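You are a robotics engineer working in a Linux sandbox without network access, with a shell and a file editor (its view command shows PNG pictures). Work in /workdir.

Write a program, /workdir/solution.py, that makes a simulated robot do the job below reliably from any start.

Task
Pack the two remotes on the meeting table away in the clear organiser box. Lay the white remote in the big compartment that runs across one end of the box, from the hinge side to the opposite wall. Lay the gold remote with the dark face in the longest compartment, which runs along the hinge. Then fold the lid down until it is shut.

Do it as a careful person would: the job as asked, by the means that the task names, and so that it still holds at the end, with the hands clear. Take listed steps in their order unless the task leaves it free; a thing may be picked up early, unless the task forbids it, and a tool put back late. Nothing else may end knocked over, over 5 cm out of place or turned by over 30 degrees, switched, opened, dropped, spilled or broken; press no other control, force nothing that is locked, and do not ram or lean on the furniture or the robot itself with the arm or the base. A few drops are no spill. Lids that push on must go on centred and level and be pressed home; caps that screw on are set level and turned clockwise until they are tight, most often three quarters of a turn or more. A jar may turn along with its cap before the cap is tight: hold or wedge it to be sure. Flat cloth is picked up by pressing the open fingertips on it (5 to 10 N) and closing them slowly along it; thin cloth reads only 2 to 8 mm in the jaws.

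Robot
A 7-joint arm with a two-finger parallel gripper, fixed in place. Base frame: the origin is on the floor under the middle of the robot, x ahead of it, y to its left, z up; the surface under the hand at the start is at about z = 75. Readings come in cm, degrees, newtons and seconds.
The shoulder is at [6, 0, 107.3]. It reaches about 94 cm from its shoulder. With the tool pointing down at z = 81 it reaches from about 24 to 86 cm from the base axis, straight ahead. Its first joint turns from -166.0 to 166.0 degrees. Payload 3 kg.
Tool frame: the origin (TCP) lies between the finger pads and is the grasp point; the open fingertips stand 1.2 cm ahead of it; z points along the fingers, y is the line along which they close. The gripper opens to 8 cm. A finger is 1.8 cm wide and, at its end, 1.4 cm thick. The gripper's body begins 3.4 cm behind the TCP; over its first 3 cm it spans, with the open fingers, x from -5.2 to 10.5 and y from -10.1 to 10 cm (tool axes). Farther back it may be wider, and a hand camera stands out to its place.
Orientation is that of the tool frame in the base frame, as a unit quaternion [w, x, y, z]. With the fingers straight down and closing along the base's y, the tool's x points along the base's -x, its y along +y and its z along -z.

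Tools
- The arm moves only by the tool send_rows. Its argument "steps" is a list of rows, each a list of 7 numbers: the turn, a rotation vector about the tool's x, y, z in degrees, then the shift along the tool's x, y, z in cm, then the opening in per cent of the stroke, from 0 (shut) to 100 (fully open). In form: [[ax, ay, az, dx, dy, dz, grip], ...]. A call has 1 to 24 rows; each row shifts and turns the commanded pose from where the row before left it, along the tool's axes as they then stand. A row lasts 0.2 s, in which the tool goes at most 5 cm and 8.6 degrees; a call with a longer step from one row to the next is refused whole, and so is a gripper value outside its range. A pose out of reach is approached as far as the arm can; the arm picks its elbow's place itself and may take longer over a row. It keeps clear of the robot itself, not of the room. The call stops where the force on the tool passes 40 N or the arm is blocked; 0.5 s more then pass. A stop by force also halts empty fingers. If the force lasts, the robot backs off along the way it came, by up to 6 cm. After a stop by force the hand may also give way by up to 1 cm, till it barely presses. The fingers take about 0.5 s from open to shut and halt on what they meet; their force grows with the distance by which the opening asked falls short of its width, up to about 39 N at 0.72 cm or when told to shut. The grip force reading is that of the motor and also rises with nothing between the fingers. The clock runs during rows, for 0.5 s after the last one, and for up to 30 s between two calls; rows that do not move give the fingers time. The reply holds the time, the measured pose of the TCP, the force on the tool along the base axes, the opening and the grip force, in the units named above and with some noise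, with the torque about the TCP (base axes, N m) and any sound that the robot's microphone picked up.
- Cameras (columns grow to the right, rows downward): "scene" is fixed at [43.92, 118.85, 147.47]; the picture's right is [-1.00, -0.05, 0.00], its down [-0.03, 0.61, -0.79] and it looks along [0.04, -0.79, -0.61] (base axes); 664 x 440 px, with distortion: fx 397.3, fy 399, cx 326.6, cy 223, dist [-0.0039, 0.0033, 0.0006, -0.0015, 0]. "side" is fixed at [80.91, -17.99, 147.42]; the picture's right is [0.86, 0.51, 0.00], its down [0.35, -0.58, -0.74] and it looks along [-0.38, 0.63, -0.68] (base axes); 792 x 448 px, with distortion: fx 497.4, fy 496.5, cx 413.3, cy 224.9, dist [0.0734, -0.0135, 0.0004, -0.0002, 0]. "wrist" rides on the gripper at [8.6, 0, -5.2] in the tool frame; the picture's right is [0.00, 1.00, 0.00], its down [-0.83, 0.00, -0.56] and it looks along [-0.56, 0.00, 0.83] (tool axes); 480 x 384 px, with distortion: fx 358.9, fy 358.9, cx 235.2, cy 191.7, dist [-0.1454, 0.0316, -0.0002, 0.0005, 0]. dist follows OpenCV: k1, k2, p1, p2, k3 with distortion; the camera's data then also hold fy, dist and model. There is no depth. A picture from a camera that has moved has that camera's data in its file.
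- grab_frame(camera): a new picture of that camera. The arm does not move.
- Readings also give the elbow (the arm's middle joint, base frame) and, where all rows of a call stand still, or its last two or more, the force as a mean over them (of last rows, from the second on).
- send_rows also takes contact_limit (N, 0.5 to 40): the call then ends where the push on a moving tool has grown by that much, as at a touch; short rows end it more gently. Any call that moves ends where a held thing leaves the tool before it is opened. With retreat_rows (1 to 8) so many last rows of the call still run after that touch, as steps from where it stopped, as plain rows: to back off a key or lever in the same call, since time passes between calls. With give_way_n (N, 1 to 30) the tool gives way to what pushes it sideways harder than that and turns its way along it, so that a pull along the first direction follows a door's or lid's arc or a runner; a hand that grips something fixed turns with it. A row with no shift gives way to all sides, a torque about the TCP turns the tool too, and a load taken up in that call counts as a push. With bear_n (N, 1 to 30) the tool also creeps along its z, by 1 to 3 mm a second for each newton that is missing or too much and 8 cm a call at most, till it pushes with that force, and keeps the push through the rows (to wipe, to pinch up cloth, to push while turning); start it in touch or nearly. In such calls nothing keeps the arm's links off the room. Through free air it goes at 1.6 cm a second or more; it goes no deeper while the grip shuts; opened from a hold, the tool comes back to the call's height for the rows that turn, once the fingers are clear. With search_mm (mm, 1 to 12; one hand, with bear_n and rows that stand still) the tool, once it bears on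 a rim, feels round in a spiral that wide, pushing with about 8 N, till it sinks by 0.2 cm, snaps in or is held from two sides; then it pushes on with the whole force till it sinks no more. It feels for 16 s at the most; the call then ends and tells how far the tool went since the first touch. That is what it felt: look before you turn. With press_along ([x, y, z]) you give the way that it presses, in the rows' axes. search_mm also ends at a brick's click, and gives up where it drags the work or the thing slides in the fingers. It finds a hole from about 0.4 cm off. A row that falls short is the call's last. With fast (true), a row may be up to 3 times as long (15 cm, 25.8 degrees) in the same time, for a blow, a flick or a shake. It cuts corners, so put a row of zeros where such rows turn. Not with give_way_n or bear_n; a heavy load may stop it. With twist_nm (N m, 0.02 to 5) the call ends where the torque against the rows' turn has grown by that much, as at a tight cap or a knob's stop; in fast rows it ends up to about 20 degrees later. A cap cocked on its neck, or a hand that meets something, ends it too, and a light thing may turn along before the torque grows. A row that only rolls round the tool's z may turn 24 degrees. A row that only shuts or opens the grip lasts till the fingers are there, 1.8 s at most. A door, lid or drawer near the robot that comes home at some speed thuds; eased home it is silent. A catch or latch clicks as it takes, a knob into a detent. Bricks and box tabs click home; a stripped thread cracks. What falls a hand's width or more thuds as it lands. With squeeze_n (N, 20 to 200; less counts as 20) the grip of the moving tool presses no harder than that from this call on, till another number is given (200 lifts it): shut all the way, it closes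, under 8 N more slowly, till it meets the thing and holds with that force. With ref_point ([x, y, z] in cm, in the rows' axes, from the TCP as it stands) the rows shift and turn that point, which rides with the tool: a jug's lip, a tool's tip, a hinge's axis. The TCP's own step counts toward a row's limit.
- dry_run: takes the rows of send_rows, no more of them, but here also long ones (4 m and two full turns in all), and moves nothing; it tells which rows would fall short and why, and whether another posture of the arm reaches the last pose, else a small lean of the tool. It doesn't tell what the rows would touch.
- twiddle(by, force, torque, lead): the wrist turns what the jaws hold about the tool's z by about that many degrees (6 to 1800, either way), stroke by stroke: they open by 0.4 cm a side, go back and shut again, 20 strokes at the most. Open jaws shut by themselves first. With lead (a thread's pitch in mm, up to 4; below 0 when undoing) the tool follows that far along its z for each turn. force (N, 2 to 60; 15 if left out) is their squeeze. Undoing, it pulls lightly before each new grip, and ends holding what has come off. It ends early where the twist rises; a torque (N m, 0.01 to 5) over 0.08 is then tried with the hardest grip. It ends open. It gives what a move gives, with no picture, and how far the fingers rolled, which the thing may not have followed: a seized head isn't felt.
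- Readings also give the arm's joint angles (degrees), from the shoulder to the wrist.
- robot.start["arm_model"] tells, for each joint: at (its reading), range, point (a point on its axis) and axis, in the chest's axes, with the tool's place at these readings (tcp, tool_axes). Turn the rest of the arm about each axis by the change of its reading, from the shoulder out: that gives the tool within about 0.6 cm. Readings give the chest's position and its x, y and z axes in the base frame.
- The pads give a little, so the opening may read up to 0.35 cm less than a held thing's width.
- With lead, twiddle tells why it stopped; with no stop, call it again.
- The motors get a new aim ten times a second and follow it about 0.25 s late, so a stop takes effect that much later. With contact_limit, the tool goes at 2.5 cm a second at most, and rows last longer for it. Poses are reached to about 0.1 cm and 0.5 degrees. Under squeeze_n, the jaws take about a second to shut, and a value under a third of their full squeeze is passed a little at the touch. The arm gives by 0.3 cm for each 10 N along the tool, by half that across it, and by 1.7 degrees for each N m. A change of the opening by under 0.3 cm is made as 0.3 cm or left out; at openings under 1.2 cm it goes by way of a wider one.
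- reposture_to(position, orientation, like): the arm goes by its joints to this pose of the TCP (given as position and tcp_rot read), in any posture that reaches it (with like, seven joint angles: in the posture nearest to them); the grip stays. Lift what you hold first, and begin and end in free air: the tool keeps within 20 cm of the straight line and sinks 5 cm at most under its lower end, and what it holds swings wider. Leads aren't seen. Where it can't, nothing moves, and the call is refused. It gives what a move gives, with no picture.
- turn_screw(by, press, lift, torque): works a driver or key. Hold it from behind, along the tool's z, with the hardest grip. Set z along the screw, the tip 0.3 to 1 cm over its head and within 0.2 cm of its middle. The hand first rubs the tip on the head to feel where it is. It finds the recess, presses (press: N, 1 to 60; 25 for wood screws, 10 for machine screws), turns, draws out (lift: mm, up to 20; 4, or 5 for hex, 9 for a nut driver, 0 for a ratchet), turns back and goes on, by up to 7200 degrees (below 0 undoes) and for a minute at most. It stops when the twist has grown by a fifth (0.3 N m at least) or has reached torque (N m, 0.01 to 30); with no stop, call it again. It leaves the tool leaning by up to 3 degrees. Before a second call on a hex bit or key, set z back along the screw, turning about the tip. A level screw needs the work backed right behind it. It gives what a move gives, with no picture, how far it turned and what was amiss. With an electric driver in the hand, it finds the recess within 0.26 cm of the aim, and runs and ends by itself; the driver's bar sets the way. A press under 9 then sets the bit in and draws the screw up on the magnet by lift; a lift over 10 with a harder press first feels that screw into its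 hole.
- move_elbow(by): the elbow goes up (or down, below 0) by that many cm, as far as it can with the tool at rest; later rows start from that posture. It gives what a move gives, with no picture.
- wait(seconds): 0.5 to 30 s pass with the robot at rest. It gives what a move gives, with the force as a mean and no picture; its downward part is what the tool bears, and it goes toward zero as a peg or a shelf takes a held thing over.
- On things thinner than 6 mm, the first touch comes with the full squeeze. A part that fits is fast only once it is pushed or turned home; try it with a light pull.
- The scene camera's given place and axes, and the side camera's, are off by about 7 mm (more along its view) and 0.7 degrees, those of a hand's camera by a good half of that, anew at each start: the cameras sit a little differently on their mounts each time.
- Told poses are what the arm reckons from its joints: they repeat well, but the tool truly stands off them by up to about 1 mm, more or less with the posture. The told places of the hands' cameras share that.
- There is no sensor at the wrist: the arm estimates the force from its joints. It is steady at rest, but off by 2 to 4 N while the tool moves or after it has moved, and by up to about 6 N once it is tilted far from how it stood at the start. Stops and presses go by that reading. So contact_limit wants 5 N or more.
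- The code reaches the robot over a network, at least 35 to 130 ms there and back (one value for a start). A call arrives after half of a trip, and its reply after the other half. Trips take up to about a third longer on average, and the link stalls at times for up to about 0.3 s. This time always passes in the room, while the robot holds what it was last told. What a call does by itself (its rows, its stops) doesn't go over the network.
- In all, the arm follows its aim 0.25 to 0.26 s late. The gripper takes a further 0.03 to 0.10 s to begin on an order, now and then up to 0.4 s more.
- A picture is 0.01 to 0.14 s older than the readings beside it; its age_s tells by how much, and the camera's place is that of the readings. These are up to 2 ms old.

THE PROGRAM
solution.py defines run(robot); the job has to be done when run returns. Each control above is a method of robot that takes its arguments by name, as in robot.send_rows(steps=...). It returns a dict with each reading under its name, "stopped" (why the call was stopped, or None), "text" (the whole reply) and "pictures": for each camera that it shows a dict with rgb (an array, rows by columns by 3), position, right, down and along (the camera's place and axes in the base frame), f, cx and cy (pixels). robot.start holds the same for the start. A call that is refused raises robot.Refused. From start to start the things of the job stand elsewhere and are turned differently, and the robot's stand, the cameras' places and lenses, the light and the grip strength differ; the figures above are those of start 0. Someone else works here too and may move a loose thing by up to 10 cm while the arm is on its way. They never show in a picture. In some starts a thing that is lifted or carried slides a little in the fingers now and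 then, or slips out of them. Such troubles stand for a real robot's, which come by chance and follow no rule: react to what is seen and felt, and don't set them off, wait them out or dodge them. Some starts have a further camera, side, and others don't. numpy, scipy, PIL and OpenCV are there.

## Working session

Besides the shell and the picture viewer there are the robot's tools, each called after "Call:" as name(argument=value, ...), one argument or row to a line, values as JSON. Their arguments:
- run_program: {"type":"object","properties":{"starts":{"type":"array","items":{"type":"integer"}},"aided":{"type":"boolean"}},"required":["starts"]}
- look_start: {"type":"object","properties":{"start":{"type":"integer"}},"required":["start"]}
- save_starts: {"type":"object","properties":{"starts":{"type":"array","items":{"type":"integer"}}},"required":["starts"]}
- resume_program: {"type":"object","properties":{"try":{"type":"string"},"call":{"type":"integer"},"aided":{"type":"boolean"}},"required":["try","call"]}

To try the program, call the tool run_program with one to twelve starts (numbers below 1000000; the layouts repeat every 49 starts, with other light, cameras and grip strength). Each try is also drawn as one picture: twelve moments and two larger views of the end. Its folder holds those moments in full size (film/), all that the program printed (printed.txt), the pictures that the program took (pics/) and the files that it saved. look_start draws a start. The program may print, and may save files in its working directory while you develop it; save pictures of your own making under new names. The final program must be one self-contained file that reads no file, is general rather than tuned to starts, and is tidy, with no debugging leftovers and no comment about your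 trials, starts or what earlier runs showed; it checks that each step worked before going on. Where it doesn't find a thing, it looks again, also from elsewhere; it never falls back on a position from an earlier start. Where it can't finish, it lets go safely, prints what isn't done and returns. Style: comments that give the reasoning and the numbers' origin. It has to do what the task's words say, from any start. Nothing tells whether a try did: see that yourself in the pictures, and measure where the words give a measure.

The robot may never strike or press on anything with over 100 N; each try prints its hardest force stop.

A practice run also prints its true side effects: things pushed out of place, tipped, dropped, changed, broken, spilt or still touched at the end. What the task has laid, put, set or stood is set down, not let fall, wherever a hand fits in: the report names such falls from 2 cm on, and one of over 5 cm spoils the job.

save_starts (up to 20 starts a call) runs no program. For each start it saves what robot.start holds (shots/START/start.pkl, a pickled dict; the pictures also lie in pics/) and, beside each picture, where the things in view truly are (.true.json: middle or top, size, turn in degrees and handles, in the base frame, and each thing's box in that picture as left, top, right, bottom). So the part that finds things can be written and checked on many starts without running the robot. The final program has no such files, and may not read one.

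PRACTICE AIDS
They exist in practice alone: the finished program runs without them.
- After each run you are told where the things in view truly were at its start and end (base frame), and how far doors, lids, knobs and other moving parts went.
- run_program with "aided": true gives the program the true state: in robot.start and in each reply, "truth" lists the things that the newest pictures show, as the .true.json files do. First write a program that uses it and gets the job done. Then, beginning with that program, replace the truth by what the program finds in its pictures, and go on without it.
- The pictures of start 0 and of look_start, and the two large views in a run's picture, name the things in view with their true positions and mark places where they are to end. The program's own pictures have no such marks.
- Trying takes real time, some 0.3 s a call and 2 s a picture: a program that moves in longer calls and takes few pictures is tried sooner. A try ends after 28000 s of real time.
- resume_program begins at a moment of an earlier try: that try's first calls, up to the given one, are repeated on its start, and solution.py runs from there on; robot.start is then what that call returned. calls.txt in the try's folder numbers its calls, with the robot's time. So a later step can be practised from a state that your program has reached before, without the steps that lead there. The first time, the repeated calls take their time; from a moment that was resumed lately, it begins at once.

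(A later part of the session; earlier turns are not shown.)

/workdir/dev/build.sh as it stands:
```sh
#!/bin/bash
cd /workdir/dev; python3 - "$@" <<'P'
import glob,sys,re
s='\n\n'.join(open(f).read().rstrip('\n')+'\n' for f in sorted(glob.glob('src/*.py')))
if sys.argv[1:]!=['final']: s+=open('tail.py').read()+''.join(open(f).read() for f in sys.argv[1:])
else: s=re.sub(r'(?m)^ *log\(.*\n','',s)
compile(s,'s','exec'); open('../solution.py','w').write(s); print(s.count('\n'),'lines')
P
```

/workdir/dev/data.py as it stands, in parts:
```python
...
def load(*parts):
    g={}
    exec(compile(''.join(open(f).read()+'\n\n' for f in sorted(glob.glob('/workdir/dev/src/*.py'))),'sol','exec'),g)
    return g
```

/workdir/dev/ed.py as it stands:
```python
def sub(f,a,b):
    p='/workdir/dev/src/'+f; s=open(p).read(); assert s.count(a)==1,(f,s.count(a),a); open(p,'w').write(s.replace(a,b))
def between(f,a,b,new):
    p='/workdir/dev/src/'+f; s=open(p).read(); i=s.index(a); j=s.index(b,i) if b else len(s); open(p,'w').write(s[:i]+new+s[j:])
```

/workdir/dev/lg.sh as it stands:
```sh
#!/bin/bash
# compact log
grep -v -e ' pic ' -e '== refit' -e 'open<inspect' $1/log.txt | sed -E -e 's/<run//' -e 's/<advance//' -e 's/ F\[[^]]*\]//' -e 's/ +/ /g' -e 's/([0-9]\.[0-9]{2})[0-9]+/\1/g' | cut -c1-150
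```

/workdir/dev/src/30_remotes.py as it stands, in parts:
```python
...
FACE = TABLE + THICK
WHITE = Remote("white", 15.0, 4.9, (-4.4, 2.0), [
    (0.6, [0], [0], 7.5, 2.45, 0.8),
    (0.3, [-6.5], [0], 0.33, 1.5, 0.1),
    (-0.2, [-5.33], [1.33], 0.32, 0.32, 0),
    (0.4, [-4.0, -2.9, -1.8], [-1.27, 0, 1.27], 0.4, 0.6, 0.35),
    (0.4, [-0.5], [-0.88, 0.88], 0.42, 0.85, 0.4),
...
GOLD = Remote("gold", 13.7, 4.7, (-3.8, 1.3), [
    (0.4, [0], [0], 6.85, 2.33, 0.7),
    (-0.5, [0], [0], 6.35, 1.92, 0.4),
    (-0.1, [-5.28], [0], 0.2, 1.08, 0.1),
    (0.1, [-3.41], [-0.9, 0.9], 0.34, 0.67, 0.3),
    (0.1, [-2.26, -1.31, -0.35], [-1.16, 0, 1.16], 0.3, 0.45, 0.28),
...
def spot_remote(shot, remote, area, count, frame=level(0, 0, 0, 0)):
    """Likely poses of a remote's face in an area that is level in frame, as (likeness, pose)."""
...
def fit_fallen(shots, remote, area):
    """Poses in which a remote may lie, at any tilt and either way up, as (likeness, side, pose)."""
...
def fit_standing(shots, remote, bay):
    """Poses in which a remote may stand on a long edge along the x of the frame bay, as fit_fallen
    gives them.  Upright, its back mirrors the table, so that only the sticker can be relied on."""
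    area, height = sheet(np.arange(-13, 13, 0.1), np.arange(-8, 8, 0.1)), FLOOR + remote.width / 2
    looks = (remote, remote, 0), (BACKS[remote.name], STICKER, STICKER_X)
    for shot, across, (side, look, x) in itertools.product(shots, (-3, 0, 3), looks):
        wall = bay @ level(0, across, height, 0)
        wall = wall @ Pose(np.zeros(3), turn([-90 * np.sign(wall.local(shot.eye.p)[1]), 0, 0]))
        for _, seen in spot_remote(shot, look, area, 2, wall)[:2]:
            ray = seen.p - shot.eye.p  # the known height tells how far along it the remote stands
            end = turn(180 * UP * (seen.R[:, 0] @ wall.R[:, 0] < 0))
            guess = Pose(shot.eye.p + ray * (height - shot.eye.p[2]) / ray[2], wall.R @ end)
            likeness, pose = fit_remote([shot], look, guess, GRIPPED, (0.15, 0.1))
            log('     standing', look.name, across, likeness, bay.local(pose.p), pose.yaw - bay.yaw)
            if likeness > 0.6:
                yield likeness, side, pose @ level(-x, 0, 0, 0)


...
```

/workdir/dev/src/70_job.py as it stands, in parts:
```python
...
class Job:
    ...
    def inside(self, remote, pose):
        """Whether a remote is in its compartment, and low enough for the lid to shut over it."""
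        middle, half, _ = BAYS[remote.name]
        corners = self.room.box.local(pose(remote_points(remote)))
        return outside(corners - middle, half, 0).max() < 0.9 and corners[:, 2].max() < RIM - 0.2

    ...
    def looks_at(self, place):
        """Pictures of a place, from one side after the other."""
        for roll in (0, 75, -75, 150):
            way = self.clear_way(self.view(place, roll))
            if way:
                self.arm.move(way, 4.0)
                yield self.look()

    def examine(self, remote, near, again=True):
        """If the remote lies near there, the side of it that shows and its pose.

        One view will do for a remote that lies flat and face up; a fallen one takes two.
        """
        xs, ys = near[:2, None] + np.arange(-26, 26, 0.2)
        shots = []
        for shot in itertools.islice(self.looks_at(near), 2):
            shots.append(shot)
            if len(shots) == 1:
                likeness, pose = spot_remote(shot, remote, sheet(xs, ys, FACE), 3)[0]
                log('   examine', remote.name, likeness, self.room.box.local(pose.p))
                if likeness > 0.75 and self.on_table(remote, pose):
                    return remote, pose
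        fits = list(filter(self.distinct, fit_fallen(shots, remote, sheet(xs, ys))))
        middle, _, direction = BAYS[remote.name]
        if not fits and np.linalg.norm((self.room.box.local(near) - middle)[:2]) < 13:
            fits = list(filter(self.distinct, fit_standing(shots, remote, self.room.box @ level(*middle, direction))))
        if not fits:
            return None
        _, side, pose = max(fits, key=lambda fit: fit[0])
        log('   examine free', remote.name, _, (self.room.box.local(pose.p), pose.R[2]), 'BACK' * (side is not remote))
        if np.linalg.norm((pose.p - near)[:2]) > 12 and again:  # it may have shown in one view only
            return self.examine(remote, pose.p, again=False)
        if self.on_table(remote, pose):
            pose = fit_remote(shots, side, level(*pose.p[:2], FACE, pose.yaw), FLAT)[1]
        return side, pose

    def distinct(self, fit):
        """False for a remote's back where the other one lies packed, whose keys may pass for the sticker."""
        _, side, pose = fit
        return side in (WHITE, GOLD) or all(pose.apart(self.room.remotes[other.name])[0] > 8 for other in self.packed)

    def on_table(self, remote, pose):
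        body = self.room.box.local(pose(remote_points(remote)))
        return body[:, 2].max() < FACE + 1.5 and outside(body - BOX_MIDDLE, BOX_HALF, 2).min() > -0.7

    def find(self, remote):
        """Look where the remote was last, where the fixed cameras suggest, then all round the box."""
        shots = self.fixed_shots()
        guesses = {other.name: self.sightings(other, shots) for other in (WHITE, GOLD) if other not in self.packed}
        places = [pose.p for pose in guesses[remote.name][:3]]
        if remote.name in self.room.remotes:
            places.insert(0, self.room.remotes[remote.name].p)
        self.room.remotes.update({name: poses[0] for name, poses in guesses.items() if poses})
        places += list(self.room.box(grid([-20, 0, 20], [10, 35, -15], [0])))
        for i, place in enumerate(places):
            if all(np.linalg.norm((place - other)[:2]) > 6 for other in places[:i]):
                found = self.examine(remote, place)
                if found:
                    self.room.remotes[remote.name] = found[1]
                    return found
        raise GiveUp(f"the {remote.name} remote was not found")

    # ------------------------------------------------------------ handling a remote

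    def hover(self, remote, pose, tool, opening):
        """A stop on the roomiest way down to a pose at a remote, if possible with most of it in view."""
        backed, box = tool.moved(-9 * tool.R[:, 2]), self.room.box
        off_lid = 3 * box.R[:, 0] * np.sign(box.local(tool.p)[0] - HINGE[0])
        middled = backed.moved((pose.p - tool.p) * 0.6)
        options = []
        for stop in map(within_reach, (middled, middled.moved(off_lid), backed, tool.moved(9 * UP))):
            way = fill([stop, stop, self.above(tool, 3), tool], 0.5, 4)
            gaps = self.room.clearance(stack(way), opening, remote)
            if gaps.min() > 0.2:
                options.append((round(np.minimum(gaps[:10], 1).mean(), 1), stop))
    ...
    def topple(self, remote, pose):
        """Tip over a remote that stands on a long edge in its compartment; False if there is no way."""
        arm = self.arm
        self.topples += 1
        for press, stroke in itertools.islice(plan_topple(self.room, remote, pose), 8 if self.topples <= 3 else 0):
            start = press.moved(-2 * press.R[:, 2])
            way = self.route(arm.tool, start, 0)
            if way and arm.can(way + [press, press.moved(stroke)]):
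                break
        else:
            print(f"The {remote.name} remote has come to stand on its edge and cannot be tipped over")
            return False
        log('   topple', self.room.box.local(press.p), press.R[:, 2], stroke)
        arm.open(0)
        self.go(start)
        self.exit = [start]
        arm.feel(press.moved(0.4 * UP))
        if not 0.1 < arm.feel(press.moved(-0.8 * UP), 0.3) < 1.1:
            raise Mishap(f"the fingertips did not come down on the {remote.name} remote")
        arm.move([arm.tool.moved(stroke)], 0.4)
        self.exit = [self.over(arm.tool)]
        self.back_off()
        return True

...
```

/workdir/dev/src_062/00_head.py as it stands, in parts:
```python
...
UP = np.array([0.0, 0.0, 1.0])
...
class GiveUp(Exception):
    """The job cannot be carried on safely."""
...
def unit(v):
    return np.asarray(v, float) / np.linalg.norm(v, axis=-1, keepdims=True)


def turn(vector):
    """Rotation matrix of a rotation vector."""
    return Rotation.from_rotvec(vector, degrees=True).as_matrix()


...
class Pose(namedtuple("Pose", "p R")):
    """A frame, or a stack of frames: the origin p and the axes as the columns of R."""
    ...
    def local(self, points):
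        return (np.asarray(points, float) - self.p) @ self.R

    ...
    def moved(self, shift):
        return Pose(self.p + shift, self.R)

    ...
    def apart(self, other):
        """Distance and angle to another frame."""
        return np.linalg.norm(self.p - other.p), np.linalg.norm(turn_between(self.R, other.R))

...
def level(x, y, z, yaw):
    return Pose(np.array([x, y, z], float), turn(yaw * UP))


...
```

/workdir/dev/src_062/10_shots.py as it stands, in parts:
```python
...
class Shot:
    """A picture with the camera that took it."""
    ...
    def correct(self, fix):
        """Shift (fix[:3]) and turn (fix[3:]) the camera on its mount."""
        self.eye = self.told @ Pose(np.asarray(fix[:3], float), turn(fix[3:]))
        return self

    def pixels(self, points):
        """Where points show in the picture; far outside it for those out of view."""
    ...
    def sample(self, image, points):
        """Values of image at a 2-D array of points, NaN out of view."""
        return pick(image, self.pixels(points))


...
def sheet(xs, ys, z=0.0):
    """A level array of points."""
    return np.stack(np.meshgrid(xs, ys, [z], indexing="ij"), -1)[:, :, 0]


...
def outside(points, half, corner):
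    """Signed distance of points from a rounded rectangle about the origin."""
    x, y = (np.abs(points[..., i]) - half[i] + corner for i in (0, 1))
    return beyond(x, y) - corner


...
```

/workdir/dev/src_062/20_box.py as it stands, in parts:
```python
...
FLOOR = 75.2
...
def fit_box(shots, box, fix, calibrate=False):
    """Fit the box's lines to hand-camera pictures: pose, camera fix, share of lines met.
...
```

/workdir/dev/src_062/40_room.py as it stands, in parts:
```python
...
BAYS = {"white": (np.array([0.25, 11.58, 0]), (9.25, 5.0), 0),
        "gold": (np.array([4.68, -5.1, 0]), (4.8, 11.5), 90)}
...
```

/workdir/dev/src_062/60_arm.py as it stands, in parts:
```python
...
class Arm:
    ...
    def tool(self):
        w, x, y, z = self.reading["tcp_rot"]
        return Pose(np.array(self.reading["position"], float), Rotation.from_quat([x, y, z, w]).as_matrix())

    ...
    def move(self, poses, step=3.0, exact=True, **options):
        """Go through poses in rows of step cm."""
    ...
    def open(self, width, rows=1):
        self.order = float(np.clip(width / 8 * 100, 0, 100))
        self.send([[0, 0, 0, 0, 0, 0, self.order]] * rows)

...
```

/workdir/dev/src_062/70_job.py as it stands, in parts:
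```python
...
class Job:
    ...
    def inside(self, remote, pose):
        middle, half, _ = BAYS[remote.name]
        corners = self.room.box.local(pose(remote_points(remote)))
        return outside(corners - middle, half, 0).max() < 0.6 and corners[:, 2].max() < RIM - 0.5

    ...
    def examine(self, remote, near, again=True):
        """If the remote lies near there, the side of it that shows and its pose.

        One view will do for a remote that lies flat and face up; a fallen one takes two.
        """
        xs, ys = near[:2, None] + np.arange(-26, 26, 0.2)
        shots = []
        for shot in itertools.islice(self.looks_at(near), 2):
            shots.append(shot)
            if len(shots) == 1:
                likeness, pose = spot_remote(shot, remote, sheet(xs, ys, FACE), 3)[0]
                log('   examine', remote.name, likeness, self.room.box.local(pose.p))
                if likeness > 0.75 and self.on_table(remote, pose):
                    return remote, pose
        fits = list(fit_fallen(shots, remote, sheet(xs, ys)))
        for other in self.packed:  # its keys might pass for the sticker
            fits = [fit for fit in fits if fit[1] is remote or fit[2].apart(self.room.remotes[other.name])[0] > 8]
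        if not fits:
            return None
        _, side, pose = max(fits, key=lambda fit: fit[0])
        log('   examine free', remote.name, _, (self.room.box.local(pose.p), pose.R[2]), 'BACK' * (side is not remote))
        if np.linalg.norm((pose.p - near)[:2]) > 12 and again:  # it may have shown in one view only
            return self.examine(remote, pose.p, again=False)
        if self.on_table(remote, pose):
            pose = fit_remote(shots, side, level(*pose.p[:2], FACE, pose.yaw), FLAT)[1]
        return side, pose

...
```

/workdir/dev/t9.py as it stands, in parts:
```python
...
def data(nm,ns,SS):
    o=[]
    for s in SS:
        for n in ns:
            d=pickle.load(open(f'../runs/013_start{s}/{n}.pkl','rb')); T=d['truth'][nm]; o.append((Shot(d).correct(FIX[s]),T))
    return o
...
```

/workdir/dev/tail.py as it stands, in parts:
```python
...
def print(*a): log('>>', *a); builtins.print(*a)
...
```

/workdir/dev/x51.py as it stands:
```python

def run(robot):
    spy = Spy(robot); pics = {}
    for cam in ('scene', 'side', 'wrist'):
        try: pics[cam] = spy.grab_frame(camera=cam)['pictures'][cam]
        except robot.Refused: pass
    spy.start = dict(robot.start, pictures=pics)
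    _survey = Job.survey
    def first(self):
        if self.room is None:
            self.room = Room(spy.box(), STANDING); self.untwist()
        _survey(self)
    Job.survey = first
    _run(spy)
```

```bash
cd /workdir/dev; ./lg.sh ../runs/063_start222 | grep -v '^ lid' | head -120; cat ../runs/063_start222/printed.txt
```

```text
#5 t303.4 reposture<untwist<first n9 p[56.53, 31.59, 115.01] w7.99 q[35, -9, -3, 132, 7, 19, -57] []
#6 t305.4 reposture_to reposture<reposture<untwist<first n0 p[44.14, 23.9, 115.04] w7.99 q[32, -20, 0, 128, 0, 72, -45] 
#7 t306.2 open<survey<first n1 p[44.16, 23.9, 115.03] w7.99 q[32, -20, 0, 128, 0, 72, -45] 
#10 t314.7 overhead<survey<first n9 p[43.62, 25.47, 106.95] w7.99 q[27, -16, 7, 136, 2, 60, -2] 
#12 t319.4 overhead<survey<first n17 p[43.8, 39.31, 107.04] w7.99 q[26, 0, 20, 119, 0, 61, 92] 
#14 t324.4 overhead<survey<first n22 p[50.23, 23.26, 107.1] w7.99 q[21, -8, 6, 128, 1, 60, -33] 
#15 t326.2 overhead<survey<first n6 p[51.92, 18.71, 106.95] w7.99 q[20, -9, 2, 129, 0, 60, -68] 
== survey box [53.61 30.99] 0.68 fix [-0.04 0.12 0.67 -0.3 0.21 0.15] 25.9s 
#18 t330.6 go<inspect n12 p[42.67, 24.37, 107.0] w7.99 q[20, -19, 13, 139, 5, 60, -3] 
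 met 0.79 [53.63 30.98 0. ] 0.70
 label 0.13 [1.14 0. 0.04]
 in place white 0.87 [ 0.27 11.73 77. ]
 in place gold 0.41 [ -1.61 -15.18 77. ]
#24 t344.7 looks_at<examine<find n7 p[17.03, 29.89, 107.08] w7.99 q[45, -46, 22, 156, 17, 68, -15] 
 examine gold 0.23 [-26.31 3.74 76.8 ]
#27 t350.1 looks_at<examine<find n15 p[26.48, 32.78, 107.02] w7.99 q[55, -28, 3, 147, 2, 61, -88] 
#30 t382.3 looks_at<examine<find n15 p[-1.69, 21.8, 106.86] w7.99 q[89, -67, 18, 167, 16, 79, -16] 
 examine gold 0.39 [-55.69 -10.9 76.8 ]
#33 t387.7 looks_at<examine<find n16 p[3.69, 30.07, 106.99] w7.99 q[101, -47, -6, 159, -4, 67, -86] 
#36 t417.6 looks_at<examine<find n20 p[21.5, 55.81, 106.97] w7.99 q[77, 6, -2, 112, 0, 63, 0] 
 examine gold 0.28 [-25.75 50.72 76.8 ]
#39 t422.7 looks_at<examine<find n14 p[30.39, 59.55, 107.0] w7.99 q[69, 17, -1, 96, 0, 67, -82] 
#42 t455.3 looks_at<examine<find n14 p[28.99, 34.08, 106.89] w7.99 q[61, -24, -5, 144, -2, 60, 2] 
 examine gold 0.34 [-0.21 16.57 76.8 ]
#45 t460.6 looks_at<examine<find n15 p[38.78, 34.74, 107.07] w7.99 q[66, -12, -19, 132, -5, 60, -81] 
#48 t490.9 looks_at<examine<find n15 p[30.09, 58.36, 106.95] w7.99 q[79, 15, -12, 100, 3, 66, -2] 
 examine gold 0.25 [-3.62 17. 76.8 ]
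#51 t495.8 looks_at<examine<find n14 p[39.5, 60.86, 106.95] w7.99 q[63, 27, -2, 82, 1, 72, -82] 
#54 t527.6 looks_at<examine<find n22 p[27.25, 13.96, 107.04] w7.99 q[40, -58, -6, 165, -5, 74, 2] 
#55 t528.4 looks_at<examine<find n1 p[26.88, 11.8, 107.05] w7.99 q[37, -62, -7, 166, -6, 76, 6] 
 examine gold 0.37 [-0.09 7.87 76.8 ]
#58 t533.6 looks_at<examine<find n15 p[35.9, 7.96, 107.05] w7.99 q[53, -53, -33, 157, -27, 73, -65] 
#61 t565.7 looks_at<examine<find n15 p[47.36, 35.89, 106.94] w7.99 q[61, 0, -20, 119, 0, 61, 0] 
 examine gold 0.36 [-1.92 16.23 76.8 ]
#64 t570.8 looks_at<examine<find n14 p[56.99, 33.7, 107.12] w7.99 q[55, 12, -23, 104, 5, 65, -86] 
#67 t602.7 looks_at<examine<find n14 p[48.62, 59.47, 106.96] w7.99 q[69, 37, -22, 67, 13, 78, -6] 
 examine gold 0.38 [ 7.12 14.39 76.8 ]
#70 t607.9 looks_at<examine<find n14 p[56.59, 57.86, 107.0] w7.99 q[53, 48, -8, 46, 6, 86, -83] 
#73 t641.3 looks_at<examine<find n22 p[46.57, 15.45, 107.0] w7.99 q[48, -22, -25, 139, -10, 61, 5] 
#74 t642.1 looks_at<examine<find n1 p[46.26, 13.45, 106.96] w7.99 q[45, -23, -25, 141, -11, 61, 9] 
 examine gold 0.47 [-2.03 7.35 76.8 ]
#77 t647.4 looks_at<examine<find n15 p[54.33, 7.99, 106.92] w7.99 q[59, -14, -47, 129, -12, 61, -75] 
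 standing gold -3 0.11 [-2.22 0.4 77.55] -180.25
 standing gold -3 0.13 [-1.86 0.42 77.55] -1.12
 standing sticker -3 0.78 [-1.8 -2.41 77.55] -181.24
 standing sticker -3 0.06 [-9.05 -8.38 77.55] 8.01
 standing gold 0 0.23 [-3.54 0.44 77.55] -180.06
 standing gold 0 0.05 [-8.33 0.85 77.55] -5.51
 standing sticker 0 0.01 [ 2.38 -0.96 77.55] -178.10
 standing sticker 0 0.02 [ 2.1 -0.92 77.55] -6.61
 standing gold 3 0.17 [-5.65 4.71 77.55] -179.96
 standing gold 3 0.39 [-5. 4.72 77.55] -0.16
 standing sticker 3 0.21 [11.93 1.65 77.55] 10.24
 standing sticker 3 0.11 [11.54 1.77 77.55] -179.73
 standing gold -3 -0.01 [-9.88 -3. 77.55] -0.35
 standing gold -3 0.06 [-10.47 -2.83 77.55] -179.94
 standing sticker -3 0.54 [-2.43 -2.11 77.55] -182.09
 standing sticker -3 0.35 [-7.15 -2.77 77.55] 0.69
 standing gold 0 -0.00 [11.77 -0.65 77.55] -180.45
 standing gold 0 0.01 [11.85 -0.66 77.55] -0.01
 standing sticker 0 0.07 [14.25 -0.41 77.55] -178.05
 standing sticker 0 0.21 [14.79 -0.59 77.55] 7.20
 standing gold 3 0.04 [ 9.49 2.84 77.55] -179.45
 standing gold 3 -0.01 [10.28 2.98 77.55] -0.50
 standing sticker 3 0.05 [14.21 2.96 77.55] -185.05
 standing sticker 3 0.05 [14.13 2.93 77.55] -183.59
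 examine free gold 0.78 (array([ 7.15, -4.1 , 77.55]), array([-0., 1., 0.])) BACK
#80 t681.1 looks_at<examine<examine<find n15 p[53.65, 23.44, 107.14] w7.99 q[58, -3, -32, 122, -2, 61, 1] 
 examine gold 0.38 [-2.66 7.35 76.8 ]
#83 t686.1 looks_at<examine<examine<find n14 p[62.32, 19.19, 106.99] w7.99 q[53, 10, -36, 108, 6, 63, -87] 
 standing gold -3 0.20 [ 0.31 -6.15 77.55] -177.29
 standing gold -3 0.27 [ 0.92 -6.2 77.55] 0.08
 standing sticker -3 0.72 [-1.85 -2.54 77.55] -180.00
 standing sticker -3 -0.02 [-0.83 -6.35 77.55] 0.16
 standing gold 0 0.17 [-2.71 -0.57 77.55] -179.54
 standing gold 0 0.11 [-2.16 -0.62 77.55] -1.77
 standing sticker 0 0.25 [11.17 -0.22 77.55] -179.18
 standing sticker 0 0.49 [11.93 -1.65 77.55] -172.39
 standing gold 3 0.05 [-10.02 2.82 77.55] -177.30
 standing gold 3 0.02 [-9.74 2.52 77.55] -1.95
 standing sticker 3 0.13 [12.03 2.77 77.55] -181.11
 standing sticker 3 0.30 [11.84 -1.03 77.55] 39.22
 standing gold -3 0.03 [-7.42 -3.43 77.55] -0.07
 standing gold -3 0.02 [-7.5 -3.38 77.55] -181.72
 standing sticker -3 0.64 [-9.87 -3.14 77.55] -182.95
 standing sticker -3 0.64 [-9.85 -3.1 77.55] -187.90
 standing gold 0 0.05 [10.82 0.53 77.55] -180.33
 standing gold 0 0.02 [10.92 0.51 77.55] 0.79
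 standing sticker 0 0.19 [11.97 0.61 77.55] 6.01
 standing sticker 0 0.18 [11.86 0.47 77.55] -5.36
 standing gold 3 0.06 [-9.17 3.6 77.55] -179.77
 standing gold 3 0.09 [-9.19 3.6 77.55] 0.11
 standing sticker 3 0.12 [14.51 4.68 77.55] -185.79
 standing sticker 3 0.21 [12.04 2.84 77.55] 4.67
 examine free gold 0.72 (array([ 7.22, -4.15, 77.55]), array([-0., 1., 0.])) BACK
 topple [ 7.8 -4.15 81.39] [ 0.5 -0. -0.87] [-2.5 -0.03 -0.2 ]
#86 t717.3 open<topple n1 p[62.33, 19.18, 107.0] w0.0 q[53, 10, -36, 108, 6, 63, -87] 
#88 t722.0 go<topple n20 p[60.46, 26.87, 83.08] w0.0 q[60, 34, -33, 130, -10, -5, 46] 
#89 t723.3 feel<topple n4 p[61.41, 26.97, 81.83] w0.0 q[58, 37, -31, 128, -10, -5, 46] 
#90 t724.7 feel<topple n5 p[61.47, 26.94, 81.43] w0.0 q[58, 37, -31, 128, -10, -6, 46] stopped in row 4: the force on the tool changed by as much as w
#91 t726.6 topple n7 p[59.01, 26.97, 81.26] w0.0 q[62, 36, -34, 132, -9, -8, 47] 
#92 t728.2 back_off<topple n5 p[58.51, 26.96, 87.7] w0.0 q[68, 26, -40, 135, -10, -1, 45] 
#94 t731.2 reposture<untwist<inspect n10 p[58.49, 26.94, 115.0] w0.0 q[140, 19, -115, 125, 7, 36, 32] 
#95 t735.6 reposture_to reposture<reposture<untwist<inspect n0 p[46.02, 20.53, 115.03] w0.0 q[27, -20, 0, 128, 0, 72, -45] 
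#97 t737.9 go<inspect n8 p[42.64, 24.28, 107.02] w0.0 q[24, -18, 9, 138, 3, 60, -3] 
 met 0.79 [53.63 31.01 0. ] 0.71
 label 0.14 [1.12 0. 0.1 ]
 in place white 0.88 [ 0.28 11.73 77. ]
 in place gold 0.41 [ -1.62 -15.18 77. ]
#103 t751.8 looks_at<examine<find n3 p[53.72, 23.41, 106.98] w7.99 q[20, -3, 6, 122, 0, 61, 0] 
 examine gold 0.38 [-2.66 7.31 76.8 ]
#106 t756.8 looks_at<examine<find n14 p[62.49, 19.1, 107.0] w7.99 q[14, 8, 5, 108, -1, 64, -82] 
 standing gold -3 0.11 [ 0.31 -6.65 77.55] -179.58
 standing gold -3 0.14 [ 0.68 -6.57 77.55] -1.12
 standing sticker -3 0.02 [-2.88 -6.41 77.55] -179.99
 standing sticker -3 0.72 [-1.96 -2.74 77.55] -180.00
 standing gold 0 0.15 [-10.03 -0.6 77.55] -182.39
 standing gold 0 0.10 [-9.94 -0.58 77.55] -2.96
 standing sticker 0 0.25 [11.07 -0.36 77.55] -176.72
 standing sticker 0 0.48 [11.89 -1.7 77.55] -173.48
```

```bash
cd /workdir/dev; ./lg.sh ../runs/063_start222 | grep -v -E 'standing (gold|sticker) [-0-9]+ -?0\.[0-4]' | sed -n '/^ topple/,$p' | head -90; cat ../runs/063_start222/printed.txt; grep -E '^#(8[6-9]|9[0-2]) ' ../runs/063_start222/log.txt | cut -c1-130
```

```text
 topple [ 7.8 -4.15 81.39] [ 0.5 -0. -0.87] [-2.5 -0.03 -0.2 ]
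#86 t717.3 open<topple n1 p[62.33, 19.18, 107.0] w0.0 q[53, 10, -36, 108, 6, 63, -87] 
#88 t722.0 go<topple n20 p[60.46, 26.87, 83.08] w0.0 q[60, 34, -33, 130, -10, -5, 46] 
#89 t723.3 feel<topple n4 p[61.41, 26.97, 81.83] w0.0 q[58, 37, -31, 128, -10, -5, 46] 
#90 t724.7 feel<topple n5 p[61.47, 26.94, 81.43] w0.0 q[58, 37, -31, 128, -10, -6, 46] stopped in row 4: the force on the tool changed by as much as w
 lid 86.0 box [53.4 31. ] 0 | [ 0.3 11.6 76.1] 179 0 | [ 8.2 -4.1 77.5] 89 90
#91 t726.6 topple n7 p[59.01, 26.97, 81.26] w0.0 q[62, 36, -34, 132, -9, -8, 47] 
 lid 86.1 box [53.4 31. ] 0 | [ 0.3 11.6 76.1] 179 0 | [ 8.4 -4.2 77.5] 91 90
#92 t728.2 back_off<topple n5 p[58.51, 26.96, 87.7] w0.0 q[68, 26, -40, 135, -10, -1, 45] 
#94 t731.2 reposture<untwist<inspect n10 p[58.49, 26.94, 115.0] w0.0 q[140, 19, -115, 125, 7, 36, 32] 
#95 t735.6 reposture_to reposture<reposture<untwist<inspect n0 p[46.02, 20.53, 115.03] w0.0 q[27, -20, 0, 128, 0, 72, -45] 
#97 t737.9 go<inspect n8 p[42.64, 24.28, 107.02] w0.0 q[24, -18, 9, 138, 3, 60, -3] 
 met 0.79 [53.63 31.01 0. ] 0.71
 label 0.14 [1.12 0. 0.1 ]
 lid seen 86.0
 in place white 0.88 [ 0.28 11.73 77. ]
 in place gold 0.41 [ -1.62 -15.18 77. ]
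#103 t751.8 looks_at<examine<find n3 p[53.72, 23.41, 106.98] w7.99 q[20, -3, 6, 122, 0, 61, 0] 
 examine gold 0.38 [-2.66 7.31 76.8 ]
#106 t756.8 looks_at<examine<find n14 p[62.49, 19.1, 107.0] w7.99 q[14, 8, 5, 108, -1, 64, -82] 
 standing sticker -3 0.72 [-1.96 -2.74 77.55] -180.00
 standing sticker -3 0.63 [-9.97 -3.17 77.55] -176.31
 standing sticker -3 0.63 [-9.97 -3.18 77.55] -174.49
 examine free gold 0.72 (array([ 7.42, -4.26, 77.55]), array([-0., 1., 0.])) BACK
 topple [ 8. -4.26 81.39] [ 0.5 -0. -0.87] [-2.5 -0.03 -0.2 ]
#109 t788.0 open<topple n1 p[62.48, 19.1, 107.01] w0.0 q[14, 8, 5, 108, -1, 64, -82] 
#111 t793.1 go<topple n20 p[60.1, 26.79, 83.1] w0.0 q[39, 30, -18, 123, -71, 3, 95] 
#112 t793.8 go<topple n1 p[60.67, 26.81, 83.09] w0.0 q[38, 30, -17, 122, -69, 4, 94] 
#113 t795.2 feel<topple n4 p[61.71, 26.91, 81.84] w0.0 q[38, 33, -18, 119, -70, 2, 95] 
#114 t796.7 feel<topple n5 p[61.73, 26.9, 81.43] w0.0 q[38, 34, -18, 119, -70, 3, 94] stopped in row 5: the force on the tool changed by as much as wa
 lid 86.1 box [53.4 31. ] 0 | [ 0.3 11.6 76.1] 179 0 | [ 8.4 -4.2 77.5] 90 90
#115 t798.6 topple n7 p[59.24, 26.86, 81.2] w0.0 q[44, 33, -23, 122, -76, 1, 103] 
 lid 86.1 box [53.4 31. ] 0 | [ 0.3 11.6 76.1] 179 0 | [ 7. -4.2 77.6] -90 55
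#116 t800.2 back_off<topple n5 p[58.66, 26.88, 87.72] w0.0 q[38, 21, -15, 129, -63, 8, 86] 
 lid 86.1 box [53.4 31. ] 0 | [ 0.3 11.6 76.1] 179 0 | [ 5.3 -4.2 76.1] -90 0
#118 t802.6 go<inspect n9 p[42.62, 24.3, 106.95] w0.0 q[30, -19, 3, 139, 1, 59, -1] 
 met 0.79 [53.63 30.99 0. ] 0.68
 label 0.12 [ 1.19 -0. -0.05]
 lid seen 86.0
 in place white 0.88 [ 0.24 11.73 77. ]
 in place gold 0.82 [ 5.47 -4.1 77. ]
 hold 54 31.04 [ 45.78 13.67 -14.57 91.85 -1.91 66.35 -58.17] [ 0. -0.17 -0.98]
#122 t808.8 reposture<begin_swing<swing_lid<fold_lid n3 p[42.71, 24.27, 115.01] w7.99 q[30, -22, 3, 130, 1, 72, -2] 
#123 t810.9 reposture_to reposture<reposture<begin_swing<swing_lid<fold_lid n0 p[62.53, 34.69, 115.03] w7.99 q[44, 14, -12, 92, -3, 66, -58] 
 boxcheck 1.03 1.03
 boxcheck 0.71 0.71
#127 t813.0 open<begin_swing<swing_lid<fold_lid n1 p[62.5, 34.68, 115.04] w5.21 q[44, 13, -12, 92, -3, 66, -58] 
#128 t814.3 begin_swing<swing_lid<fold_lid n3 p[62.4, 34.69, 106.24] w5.21 q[43, 16, -11, 101, -3, 55, -57] 
#129 t816.0 swing_lid<fold_lid n6 p[64.85, 34.76, 100.27] w5.21 q[41, 22, -10, 102, -2, 46, -58] 
#130 t821.0 swing_lid<fold_lid n22 p[50.25, 34.65, 95.97] w5.21 q[67, 6, -26, 136, -100, 30, 41] 
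 lid 42.6 box [53.4 31. ] 0 | [ 0.2 11.6 76.1] 179 0 | [ 5.3 -4.2 76.1] -90 0
#131 t825.3 swing_lid<fold_lid n19 p[44.91, 34.51, 84.5] w5.21 q[73, 20, -25, 138, -112, 34, 66] 
 lid 5.1 box [53.4 31. ] 0 | [ 0.3 11.7 76.1] 179 0 | [ 5.3 -4.2 76.1] -90 0
#132 t830.3 swing_lid<fold_lid n22 p[42.23, 34.41, 82.84] w5.21 q[77, 21, -25, 140, -111, 36, 70] 
 lid -0.0 box [53.5 31. ] 0 | [ 0.2 11.6 76.1] 179 0 | [ 5.3 -4.2 76.1] -90 0
#133 t831.5 swing_lid<fold_lid n3 p[41.57, 34.37, 83.28] w5.21 q[77, 20, -25, 141, -111, 37, 70] 
#135 t833.9 reposture<untwist<inspect n8 p[41.7, 34.43, 115.05] w5.21 q[79, -26, -23, 143, -75, 53, 46] 
#136 t836.8 reposture_to reposture<reposture<untwist<inspect n0 p[38.36, 31.25, 114.99] w5.21 q[43, -20, 1, 128, 0, 72, -46] 
#138 t839.0 go<inspect n8 p[42.6, 24.33, 107.01] w5.21 q[31, -18, 2, 139, 1, 60, -1] 
 met 0.73 [53.64 30.99 0. ] 0.69
 label 0.86 [ 0.01 -0. 0.04]
 lid seen 0.0
#86 t717.3  open<topple<advance n1 p[62.33, 19.18, 107.0] F[-0.4, -0.6, 1.4] w0.0 q[53, 10, -36, 108, 6, 63, -87]   
#88 t722.0  go<topple<advance n20 p[60.46, 26.87, 83.08] F[-1.1, 3.1, 0.9] w0.0 q[60, 34, -33, 130, -10, -5, 46]   
#89 t723.3  feel<topple<advance n4 p[61.41, 26.97, 81.83] F[1.5, 1.2, 1.8] w0.0 q[58, 37, -31, 128, -10, -5, 46]   
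#90 t724.7  feel<topple<advance n5 p[61.47, 26.94, 81.43] F[0.1, 0.4, 2.7] w0.0 q[58, 37, -31, 128, -10, -6, 46] stopped in row 4:
#91 t726.6  topple<advance n7 p[59.01, 26.97, 81.26] F[-0.5, 1.7, 1.3] w0.0 q[62, 36, -34, 132, -9, -8, 47]   
#92 t728.2  back_off<topple<advance n5 p[58.51, 26.96, 87.7] F[-0.7, 3.0, 0.1] w0.0 q[68, 26, -40, 135, -10, -1, 45]   
```

```bash
cd /workdir/dev; export OMP_NUM_THREADS=1 OPENBLAS_NUM_THREADS=1; python3 - <<'P'
from ed import *
sub('70_job.py','''        fits = list(filter(self.distinct, fit_fallen(shots, remote, sheet(xs, ys))))
        middle, _, direction = BAYS[remote.name]
        if not fits and np.linalg.norm((self.room.box.local(near) - middle)[:2]) < 13:
            fits = list(filter(self.distinct, fit_standing(shots, remote, self.room.box @ level(*middle, direction))))
''','''        fits = list(fit_fallen(shots, remote, sheet(xs, ys)))
        for other in self.packed:  # its keys might pass for the sticker
            fits = [fit for fit in fits if fit[1] is remote or fit[2].apart(self.room.remotes[other.name])[0] > 8]
        middle, _, direction = BAYS[remote.name]
        bay = self.room.box @ level(*middle, direction)
        if not fits and np.linalg.norm((near - bay.p)[:2]) < 13:
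            fits = [fit for fit in fit_standing(shots, remote, bay) if self.inside(remote, fit[2])]
''')
between('70_job.py','    def distinct(self, fit):','    def on_table(','')
sub('70_job.py','''        arm.move([arm.tool.moved(stroke)], 0.4)
''','''        press = arm.tool.moved(-0.25 * UP)  # after a touch the hand barely presses; this makes it about 8 N
        arm.move([press, press, press.moved(stroke)], 0.4)
''')
P
cat > x52.py <<'P'

_find = Job.find
def find(self, remote):
    if remote is GOLD and not hasattr(self, 'hinted'):
        self.hinted = 1; self.room.remotes['gold'] = self.room.box @ level(4, -4, 82, 90)
    return _find(self, remote)
Job.find = find
P
./build.sh x51.py x52.py
cat > t66.py <<'P'
import data,json,numpy as np,cv2,sys,time
g=data.load(); g['log']=lambda *a:None; globals().update(g)
np.set_printoptions(precision=2,suppress=True,linewidth=200)
def rd(f):
    d=json.load(open(f+'.json')); d['rgb']=cv2.imread(f+'.png')[...,::-1].copy(); return d
R='../runs/061_start222/pics/'; box=level(53.48,31.0,0,0)
box,fix,met=fit_box([Shot(rd(R+f+'_wrist')) for f in ('006','008','012')],box,np.zeros(6),True)
def texture(f,remote,z):
    s=Shot(rd(R+f+'_wrist')).correct(fix); c=s.eye.p+s.eye.R[:,2]*(z-s.eye.p[2])/s.eye.R[2,2]
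    xs,ys=c[:2,None]+np.arange(-22,22,0.2); l,p=spot_remote(s,remote,sheet(xs,ys,z),3)[0]
    pts=sheet(np.arange(-remote.length/2,remote.length/2,0.03),np.arange(-remote.width/2,remote.width/2,0.03))
    print('tex',l); return pts,s.sample(s.picture['rgb'].astype(np.float32),p(pts))
tex={'gold':texture('145',GOLD,FACE),'white':texture('171',WHITE,77.0)}
ims=[]
for remote,base,a in ((GOLD,'171',-3.6),(GOLD,'171',0),(WHITE,'012',3),(WHITE,'006',-1)):
    d=rd(R+base+'_wrist'); s=Shot(d).correct(fix)
    bay=box@level(*BAYS[remote.name][0],BAYS[remote.name][2])
    w=bay@level(1,a,FLOOR+remote.width/2,3); pose=w@Pose(np.zeros(3),turn([-90*np.sign(w.local(s.eye.p)[1]),0,0]))@level(0,0,0.9,0)
    pts,t=tex[remote.name]; ok=np.isfinite(t[...,0]); px=np.round(s.pixels(pose(pts))[ok]).astype(int); t=t[ok]*0.7
    k=(px>=0).all(1)&(px[:,0]<480)&(px[:,1]<384); px,t=px[k],t[k]
    acc=np.zeros((384,480,3)); n=np.zeros((384,480)); np.add.at(acc,(px[:,1],px[:,0]),t); np.add.at(n,(px[:,1],px[:,0]),1)
    d['rgb'][n>0]=(acc[n>0]/n[n>0,None]).astype(np.uint8); ims.append(d['rgb'][...,::-1])
    print(remote.name,'truth',bay.local(pose.p),[(round(l,2),sd is remote,bay.local(p.p)) for l,sd,p in fit_standing([Shot(d).correct(fix)],remote,bay)])
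cv2.imwrite('m1.png',np.clip(np.hstack(ims)*1.5,0,255))
P
python3 t66.py
```

```text
1835 lines
tex 0.88543355
tex 0.8813113
gold truth [ 0.95 -2.7  77.55] [(np.float32(0.62), True, array([ 0.95, -2.7 , 77.55])), (np.float32(0.62), True, array([ 0.95, -2.7 , 77.55]))]
gold truth [ 0.95  0.9  77.55] [(np.float32(0.8), False, array([ 4.43, -2.69, 77.55]))]
white truth [ 1.05  2.1  77.65] [(np.float32(0.7), True, array([ 1.06,  2.13, 77.65])), (np.float32(0.7), True, array([ 1.06,  2.14, 77.65])), (np.float32(0.62), False, array([ 4.37,  2.83, 77.65]))]
white truth [ 1.05 -1.9  77.65] [(np.float32(0.66), False, array([ 1.04, -2.11, 77.65])), (np.float32(0.63), False, array([ 4.61, -1.31, 77.65])), (np.float32(0.63), False, array([ 4.63, -1.28, 77.65]))][ WARN:0@54.399] global loadsave.cpp:1063 imwrite_ Unsupported depth image for selected encoder is fallbacked to CV_8U.
```

Call:
resume_program(
  try="061_start222",
  call=137,
  aided=true,
)

```text
start 222: the program ran to its end; ended at 430 s after 60 calls; force stops 0; side effects: none; picture: runs/064_start222/film.png
truly, at the start (base frame, cm): white office remote middle [36.6, 65.7, 75.9], turned 60.0 degrees; organiser's left compartment top [53.7, 42.7, 75.2], turned -90.0 degrees; gold remote middle [36.6, 35.5, 75.9], turned -24.0 degrees; organiser's long back compartment top [58.2, 25.8, 75.2], turned -90.0 degrees; organiser lid middle [64.1, 31.0, 90.4], turned to 86.0 degrees (shut 0.0, open 191.0); organiser latch middle [62.0, 31.0, 101.0], turned to 26.0 degrees (shut 0.0, open 80.0); pen barrel middle [51.1, 5.9, 75.6], turned 176.0 degrees; plus key middle [36.0, 32.1, 76.9], slid to -0.0 (shut 0.0, open 0.1); pen cap middle [56.1, 6.5, 75.8], turned 81.0 degrees; lock key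 middle [36.7, 33.0, 76.9], slid to -0.0 (shut 0.0, open 0.1); pen barrel middle [53.7, 2.1, 75.6], turned 146.0 degrees; pen cap middle [58.1, 8.8, 75.8], turned -96.0 degrees; clean key middle [35.7, 33.4, 76.9], slid to -0.0 (shut 0.0, open 0.1); light key middle [37.1, 33.8, 76.9], slid to -0.0 (shut 0.0, open 0.1); organiser box middle [53.4, 31.0, 77.7], turned -90.0 degrees; quiet key middle [36.1, 34.3, 76.9], slid to -0.0 (shut 0.0, open 0.1)
truly, at the end (base frame, cm): white office remote middle [53.7, 42.7, 76.1], turned 89.0 degrees; organiser's left compartment top [53.8, 42.7, 75.2], turned -90.0 degrees; gold remote middle [59.9, 26.9, 76.1], turned -180.0 degrees; organiser's long back compartment top [58.2, 25.8, 75.2], turned -90.0 degrees; organiser lid middle [53.7, 31.0, 81.3], turned to -0.0 degrees (shut 0.0, open 191.0); organiser latch middle [43.0, 31.0, 80.0], turned to 26.0 degrees (shut 0.0, open 80.0); organiser box middle [53.5, 31.0, 77.7], turned -90.0 degrees; power key middle [58.7, 26.0, 77.1], slid to -0.0 (shut 0.0, open 0.1); turbo key middle [58.7, 27.2, 77.1], slid to -0.0 (shut 0.0, open 0.1); light key middle [58.7, 28.1, 77.1], slid to -0.0 (shut 0.0, open 0.1); fan key middle [59.9, 26.0, 77.1], slid to -0.0 (shut 0.0, open 0.1); plus key middle [59.0, 30.2, 77.1], slid to -0.0 (shut 0.0, open 0.1); mode key middle [61.0, 26.0, 77.1], slid to -0.0 (shut 0.0, open 0.1); minus key middle [60.8, 30.2, 77.1], slid to -0.0 (shut 0.0, open 0.1); minus key middle [52.5, 41.2, 77.1], slid to -0.0 (shut 0.0, open 0.1); power key middle [52.5, 42.7, 77.1], slid to -0.0 (shut 0.0, open 0.1)
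truly, parts that move: organiser lid turns from 0 (shut) to 191 (open) degrees: 86 at the start, -0 to 86.1 on the way, -0 at the end; organiser latch turns from 0 (shut) to 80 (open) degrees: 26 at the start, 26 to 26 on the way, 26 at the end; plus key slides from 0 (shut) to 1 (open) mm: -0 at the start, -0 to -0 on the way, -0 at the end; lock key slides from 0 (shut) to 1 (open) mm: -0 at the start, -0 to -0 on the way, -0 at the end; clean key slides from 0 (shut) to 1 (open) mm: -0 at the start, -0 to -0 on the way, -0 at the end; light key slides from 0 (shut) to 1 (open) mm: -0 at the start, -0 to -0 on the way, -0 at the end; quiet key slides from 0 (shut) to 1 (open) mm: -0 at the start, -0 to -0 on the way, -0 at the end; battery cover slides from 0 (shut) to 54 (open) mm: 0 at the start, 0 to 0 on the way, 0 at the end
```

```bash
cd /workdir/dev; export OMP_NUM_THREADS=1 OPENBLAS_NUM_THREADS=1; python3 - <<'P'
from ed import *
sub('70_job.py','''        middle, _, direction = BAYS[remote.name]
        bay = self.room.box @ level(*middle, direction)
        if not fits and np.linalg.norm((near - bay.p)[:2]) < 13:
            fits = [fit for fit in fit_standing(shots, remote, bay) if self.inside(remote, fit[2])]
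''','')
sub('70_job.py','''                    return found
        raise GiveUp(f"the {remote.name} remote was not found")
''','''                    return found
        return self.find_standing(remote)

    def find_standing(self, remote):
        """Look for a remote that stands on a long edge in its compartment.  This comes last,
        as lamps mirrored in an empty compartment may pass for it."""
        middle, _, direction = BAYS[remote.name]
        bay = self.room.box @ level(*middle, direction)
        shots = list(itertools.islice(self.looks_at(bay.p), 3))
        fits = [fit for fit in fit_standing(shots, remote, bay) if self.inside(remote, fit[2])]
        if not fits:
            raise GiveUp(f"the {remote.name} remote was not found")
        _, side, self.room.remotes[remote.name] = max(fits, key=lambda fit: fit[0])
        return side, self.room.remotes[remote.name]
''')
sub('70_job.py','''print(f"The {remote.name} remote has come to stand on its edge and cannot be tipped over")''','''print(f"Not done: the {remote.name} remote seems to stand on edge in its compartment")''')
sub('70_job.py','''        return outside(corners - middle, half, 0).max() < 0.9 and''','''        return outside(corners - middle, half, 0).max() < 0.6 and''')
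sub('30_remotes.py','''as lamps''','''as lamps''') if False else None
P
grep -n "lamps mirrored" -r src; python3 - <<'P'
import cv2,pickle,numpy as np,data
g=data.load(); globals().update(g)
d=pickle.load(open('../runs/063_start222/p084_wrist.pkl','rb')); s=Shot(d).correct(np.array([-0.04,0.12,0.67,-0.3,0.21,0.15]))
bay=level(53.63,30.98,0,0.7)@level(*BAYS['gold'][0],90)
px=s.pixels(bay([[-9.87,-3.14,77.55]]))[0]
im=np.clip(d['rgb'][...,::-1]*1.4,0,255).astype(np.uint8).copy(); cv2.circle(im,tuple(px.astype(int)),16,(0,0,255),1); cv2.imwrite('m2.png',cv2.resize(im,None,fx=1.5,fy=1.5))
P
```

```text
src/70_job.py:268:        as lamps mirrored in an empty compartment may pass for it."""
```

View /workdir/dev/m2.png

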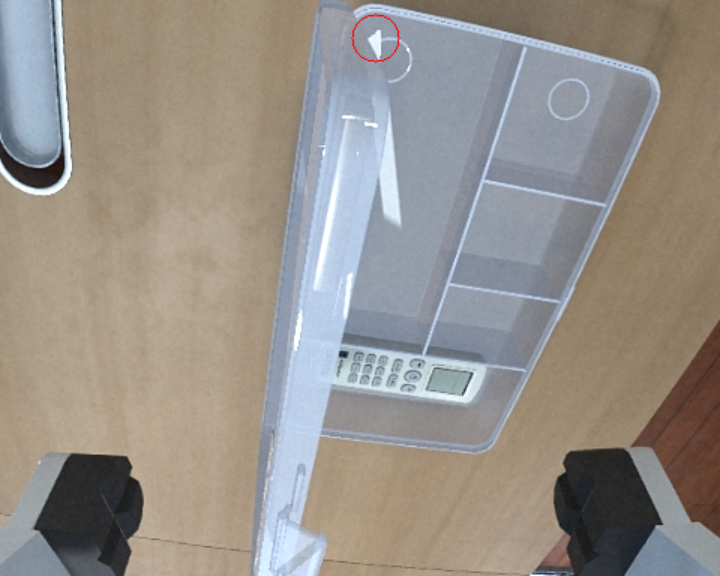

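```bash
cd /workdir/dev; export OMP_NUM_THREADS=1 OPENBLAS_NUM_THREADS=1; python3 - <<'P'
from ed import *
sub('30_remotes.py','''            if likeness > 0.6:
                yield likeness, side, pose @ level(-x, 0, 0, 0)''','''            if likeness > 0.6 and unit(ray) @ wall.R[:, 2] < -0.2:  # seen more edge-on, any spot looks like it
                yield likeness, side, pose @ level(-x, 0, 0, 0)''')
P
./build.sh x51.py x52.py
```

```text
1843 lines
```

Call:
resume_program(
  try="061_start222",
  call=137,
  aided=true,
)

```text
start 222: the program ran to its end; ended at 880 s after 147 calls; force stops 0; side effects: none; picture: runs/065_start222/film.png
truly, at the start (base frame, cm): white office remote middle [36.6, 65.7, 75.9], turned 60.0 degrees; organiser's left compartment top [53.7, 42.7, 75.2], turned -90.0 degrees; gold remote middle [36.6, 35.5, 75.9], turned -24.0 degrees; organiser's long back compartment top [58.2, 25.8, 75.2], turned -90.0 degrees; organiser lid middle [64.1, 31.0, 90.4], turned to 86.0 degrees (shut 0.0, open 191.0); organiser latch middle [62.0, 31.0, 101.0], turned to 26.0 degrees (shut 0.0, open 80.0); pen barrel middle [51.1, 5.9, 75.6], turned 176.0 degrees; plus key middle [36.0, 32.1, 76.9], slid to -0.0 (shut 0.0, open 0.1); pen cap middle [56.1, 6.5, 75.8], turned 81.0 degrees; lock key middle [36.7, 33.0, 76.9], slid to -0.0 (shut 0.0, open 0.1); pen barrel middle [53.7, 2.1, 75.6], turned 146.0 degrees; pen cap middle [58.1, 8.8, 75.8], turned -96.0 degrees; clean key middle [35.7, 33.4, 76.9], slid to -0.0 (shut 0.0, open 0.1); light key middle [37.1, 33.8, 76.9], slid to -0.0 (shut 0.0, open 0.1); organiser box middle [53.4, 31.0, 77.7], turned -90.0 degrees; quiet key middle [36.1, 34.3, 76.9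], slid to -0.0 (shut 0.0, open 0.1)
truly, at the end (base frame, cm): white office remote middle [53.6, 42.6, 76.1], turned 89.0 degrees; organiser's left compartment top [53.7, 42.7, 75.2], turned -90.0 degrees; gold remote middle [60.0, 26.8, 76.1], turned -180.0 degrees; organiser's long back compartment top [58.1, 25.8, 75.2], turned -90.0 degrees; organiser lid middle [53.6, 31.0, 81.3], turned to -0.0 degrees (shut 0.0, open 191.0); organiser latch middle [42.9, 31.0, 80.0], turned to 26.0 degrees (shut 0.0, open 80.0); organiser box middle [53.4, 31.0, 77.7], turned -90.0 degrees; power key middle [58.9, 25.9, 77.1], slid to -0.0 (shut 0.0, open 0.1); plus key middle [59.1, 30.1, 77.1], slid to -0.0 (shut 0.0, open 0.1); fan key middle [60.0, 25.9, 77.1], slid to -0.0 (shut 0.0, open 0.1); mode key middle [61.2, 25.9, 77.1], slid to -0.0 (shut 0.0, open 0.1); minus key middle [60.9, 30.1, 77.1], slid to -0.0 (shut 0.0, open 0.1); minus key middle [52.3, 41.1, 77.1], slid to -0.0 (shut 0.0, open 0.1); power key middle [52.4, 42.7, 77.1], slid to -0.0 (shut 0.0, open 0.1); mode key middle [54.0, 41.7, 77.1], slid to -0.0 (shut 0.0, open 0.1); swing key middle [55.3, 41.3, 77.1], slid to -0.0 (shut 0.0, open 0.1)
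truly, parts that move: organiser lid turns from 0 (shut) to 191 (open) degrees: 86 at the start, -0 to 86.1 on the way, -0 at the end; organiser latch turns from 0 (shut) to 80 (open) degrees: 26 at the start, 26 to 26 on the way, 26 at the end; plus key slides from 0 (shut) to 1 (open) mm: -0 at the start, -0 to -0 on the way, -0 at the end; lock key slides from 0 (shut) to 1 (open) mm: -0 at the start, -0 to -0 on the way, -0 at the end; clean key slides from 0 (shut) to 1 (open) mm: -0 at the start, -0 to -0 on the way, -0 at the end; light key slides from 0 (shut) to 1 (open) mm: -0 at the start, -0 to -0 on the way, -0 at the end; quiet key slides from 0 (shut) to 1 (open) mm: -0 at the start, -0 to -0 on the way, -0 at the end; battery cover slides from 0 (shut) to 54 (open) mm: 0 at the start, 0 to 0 on the way, 0 at the end
```

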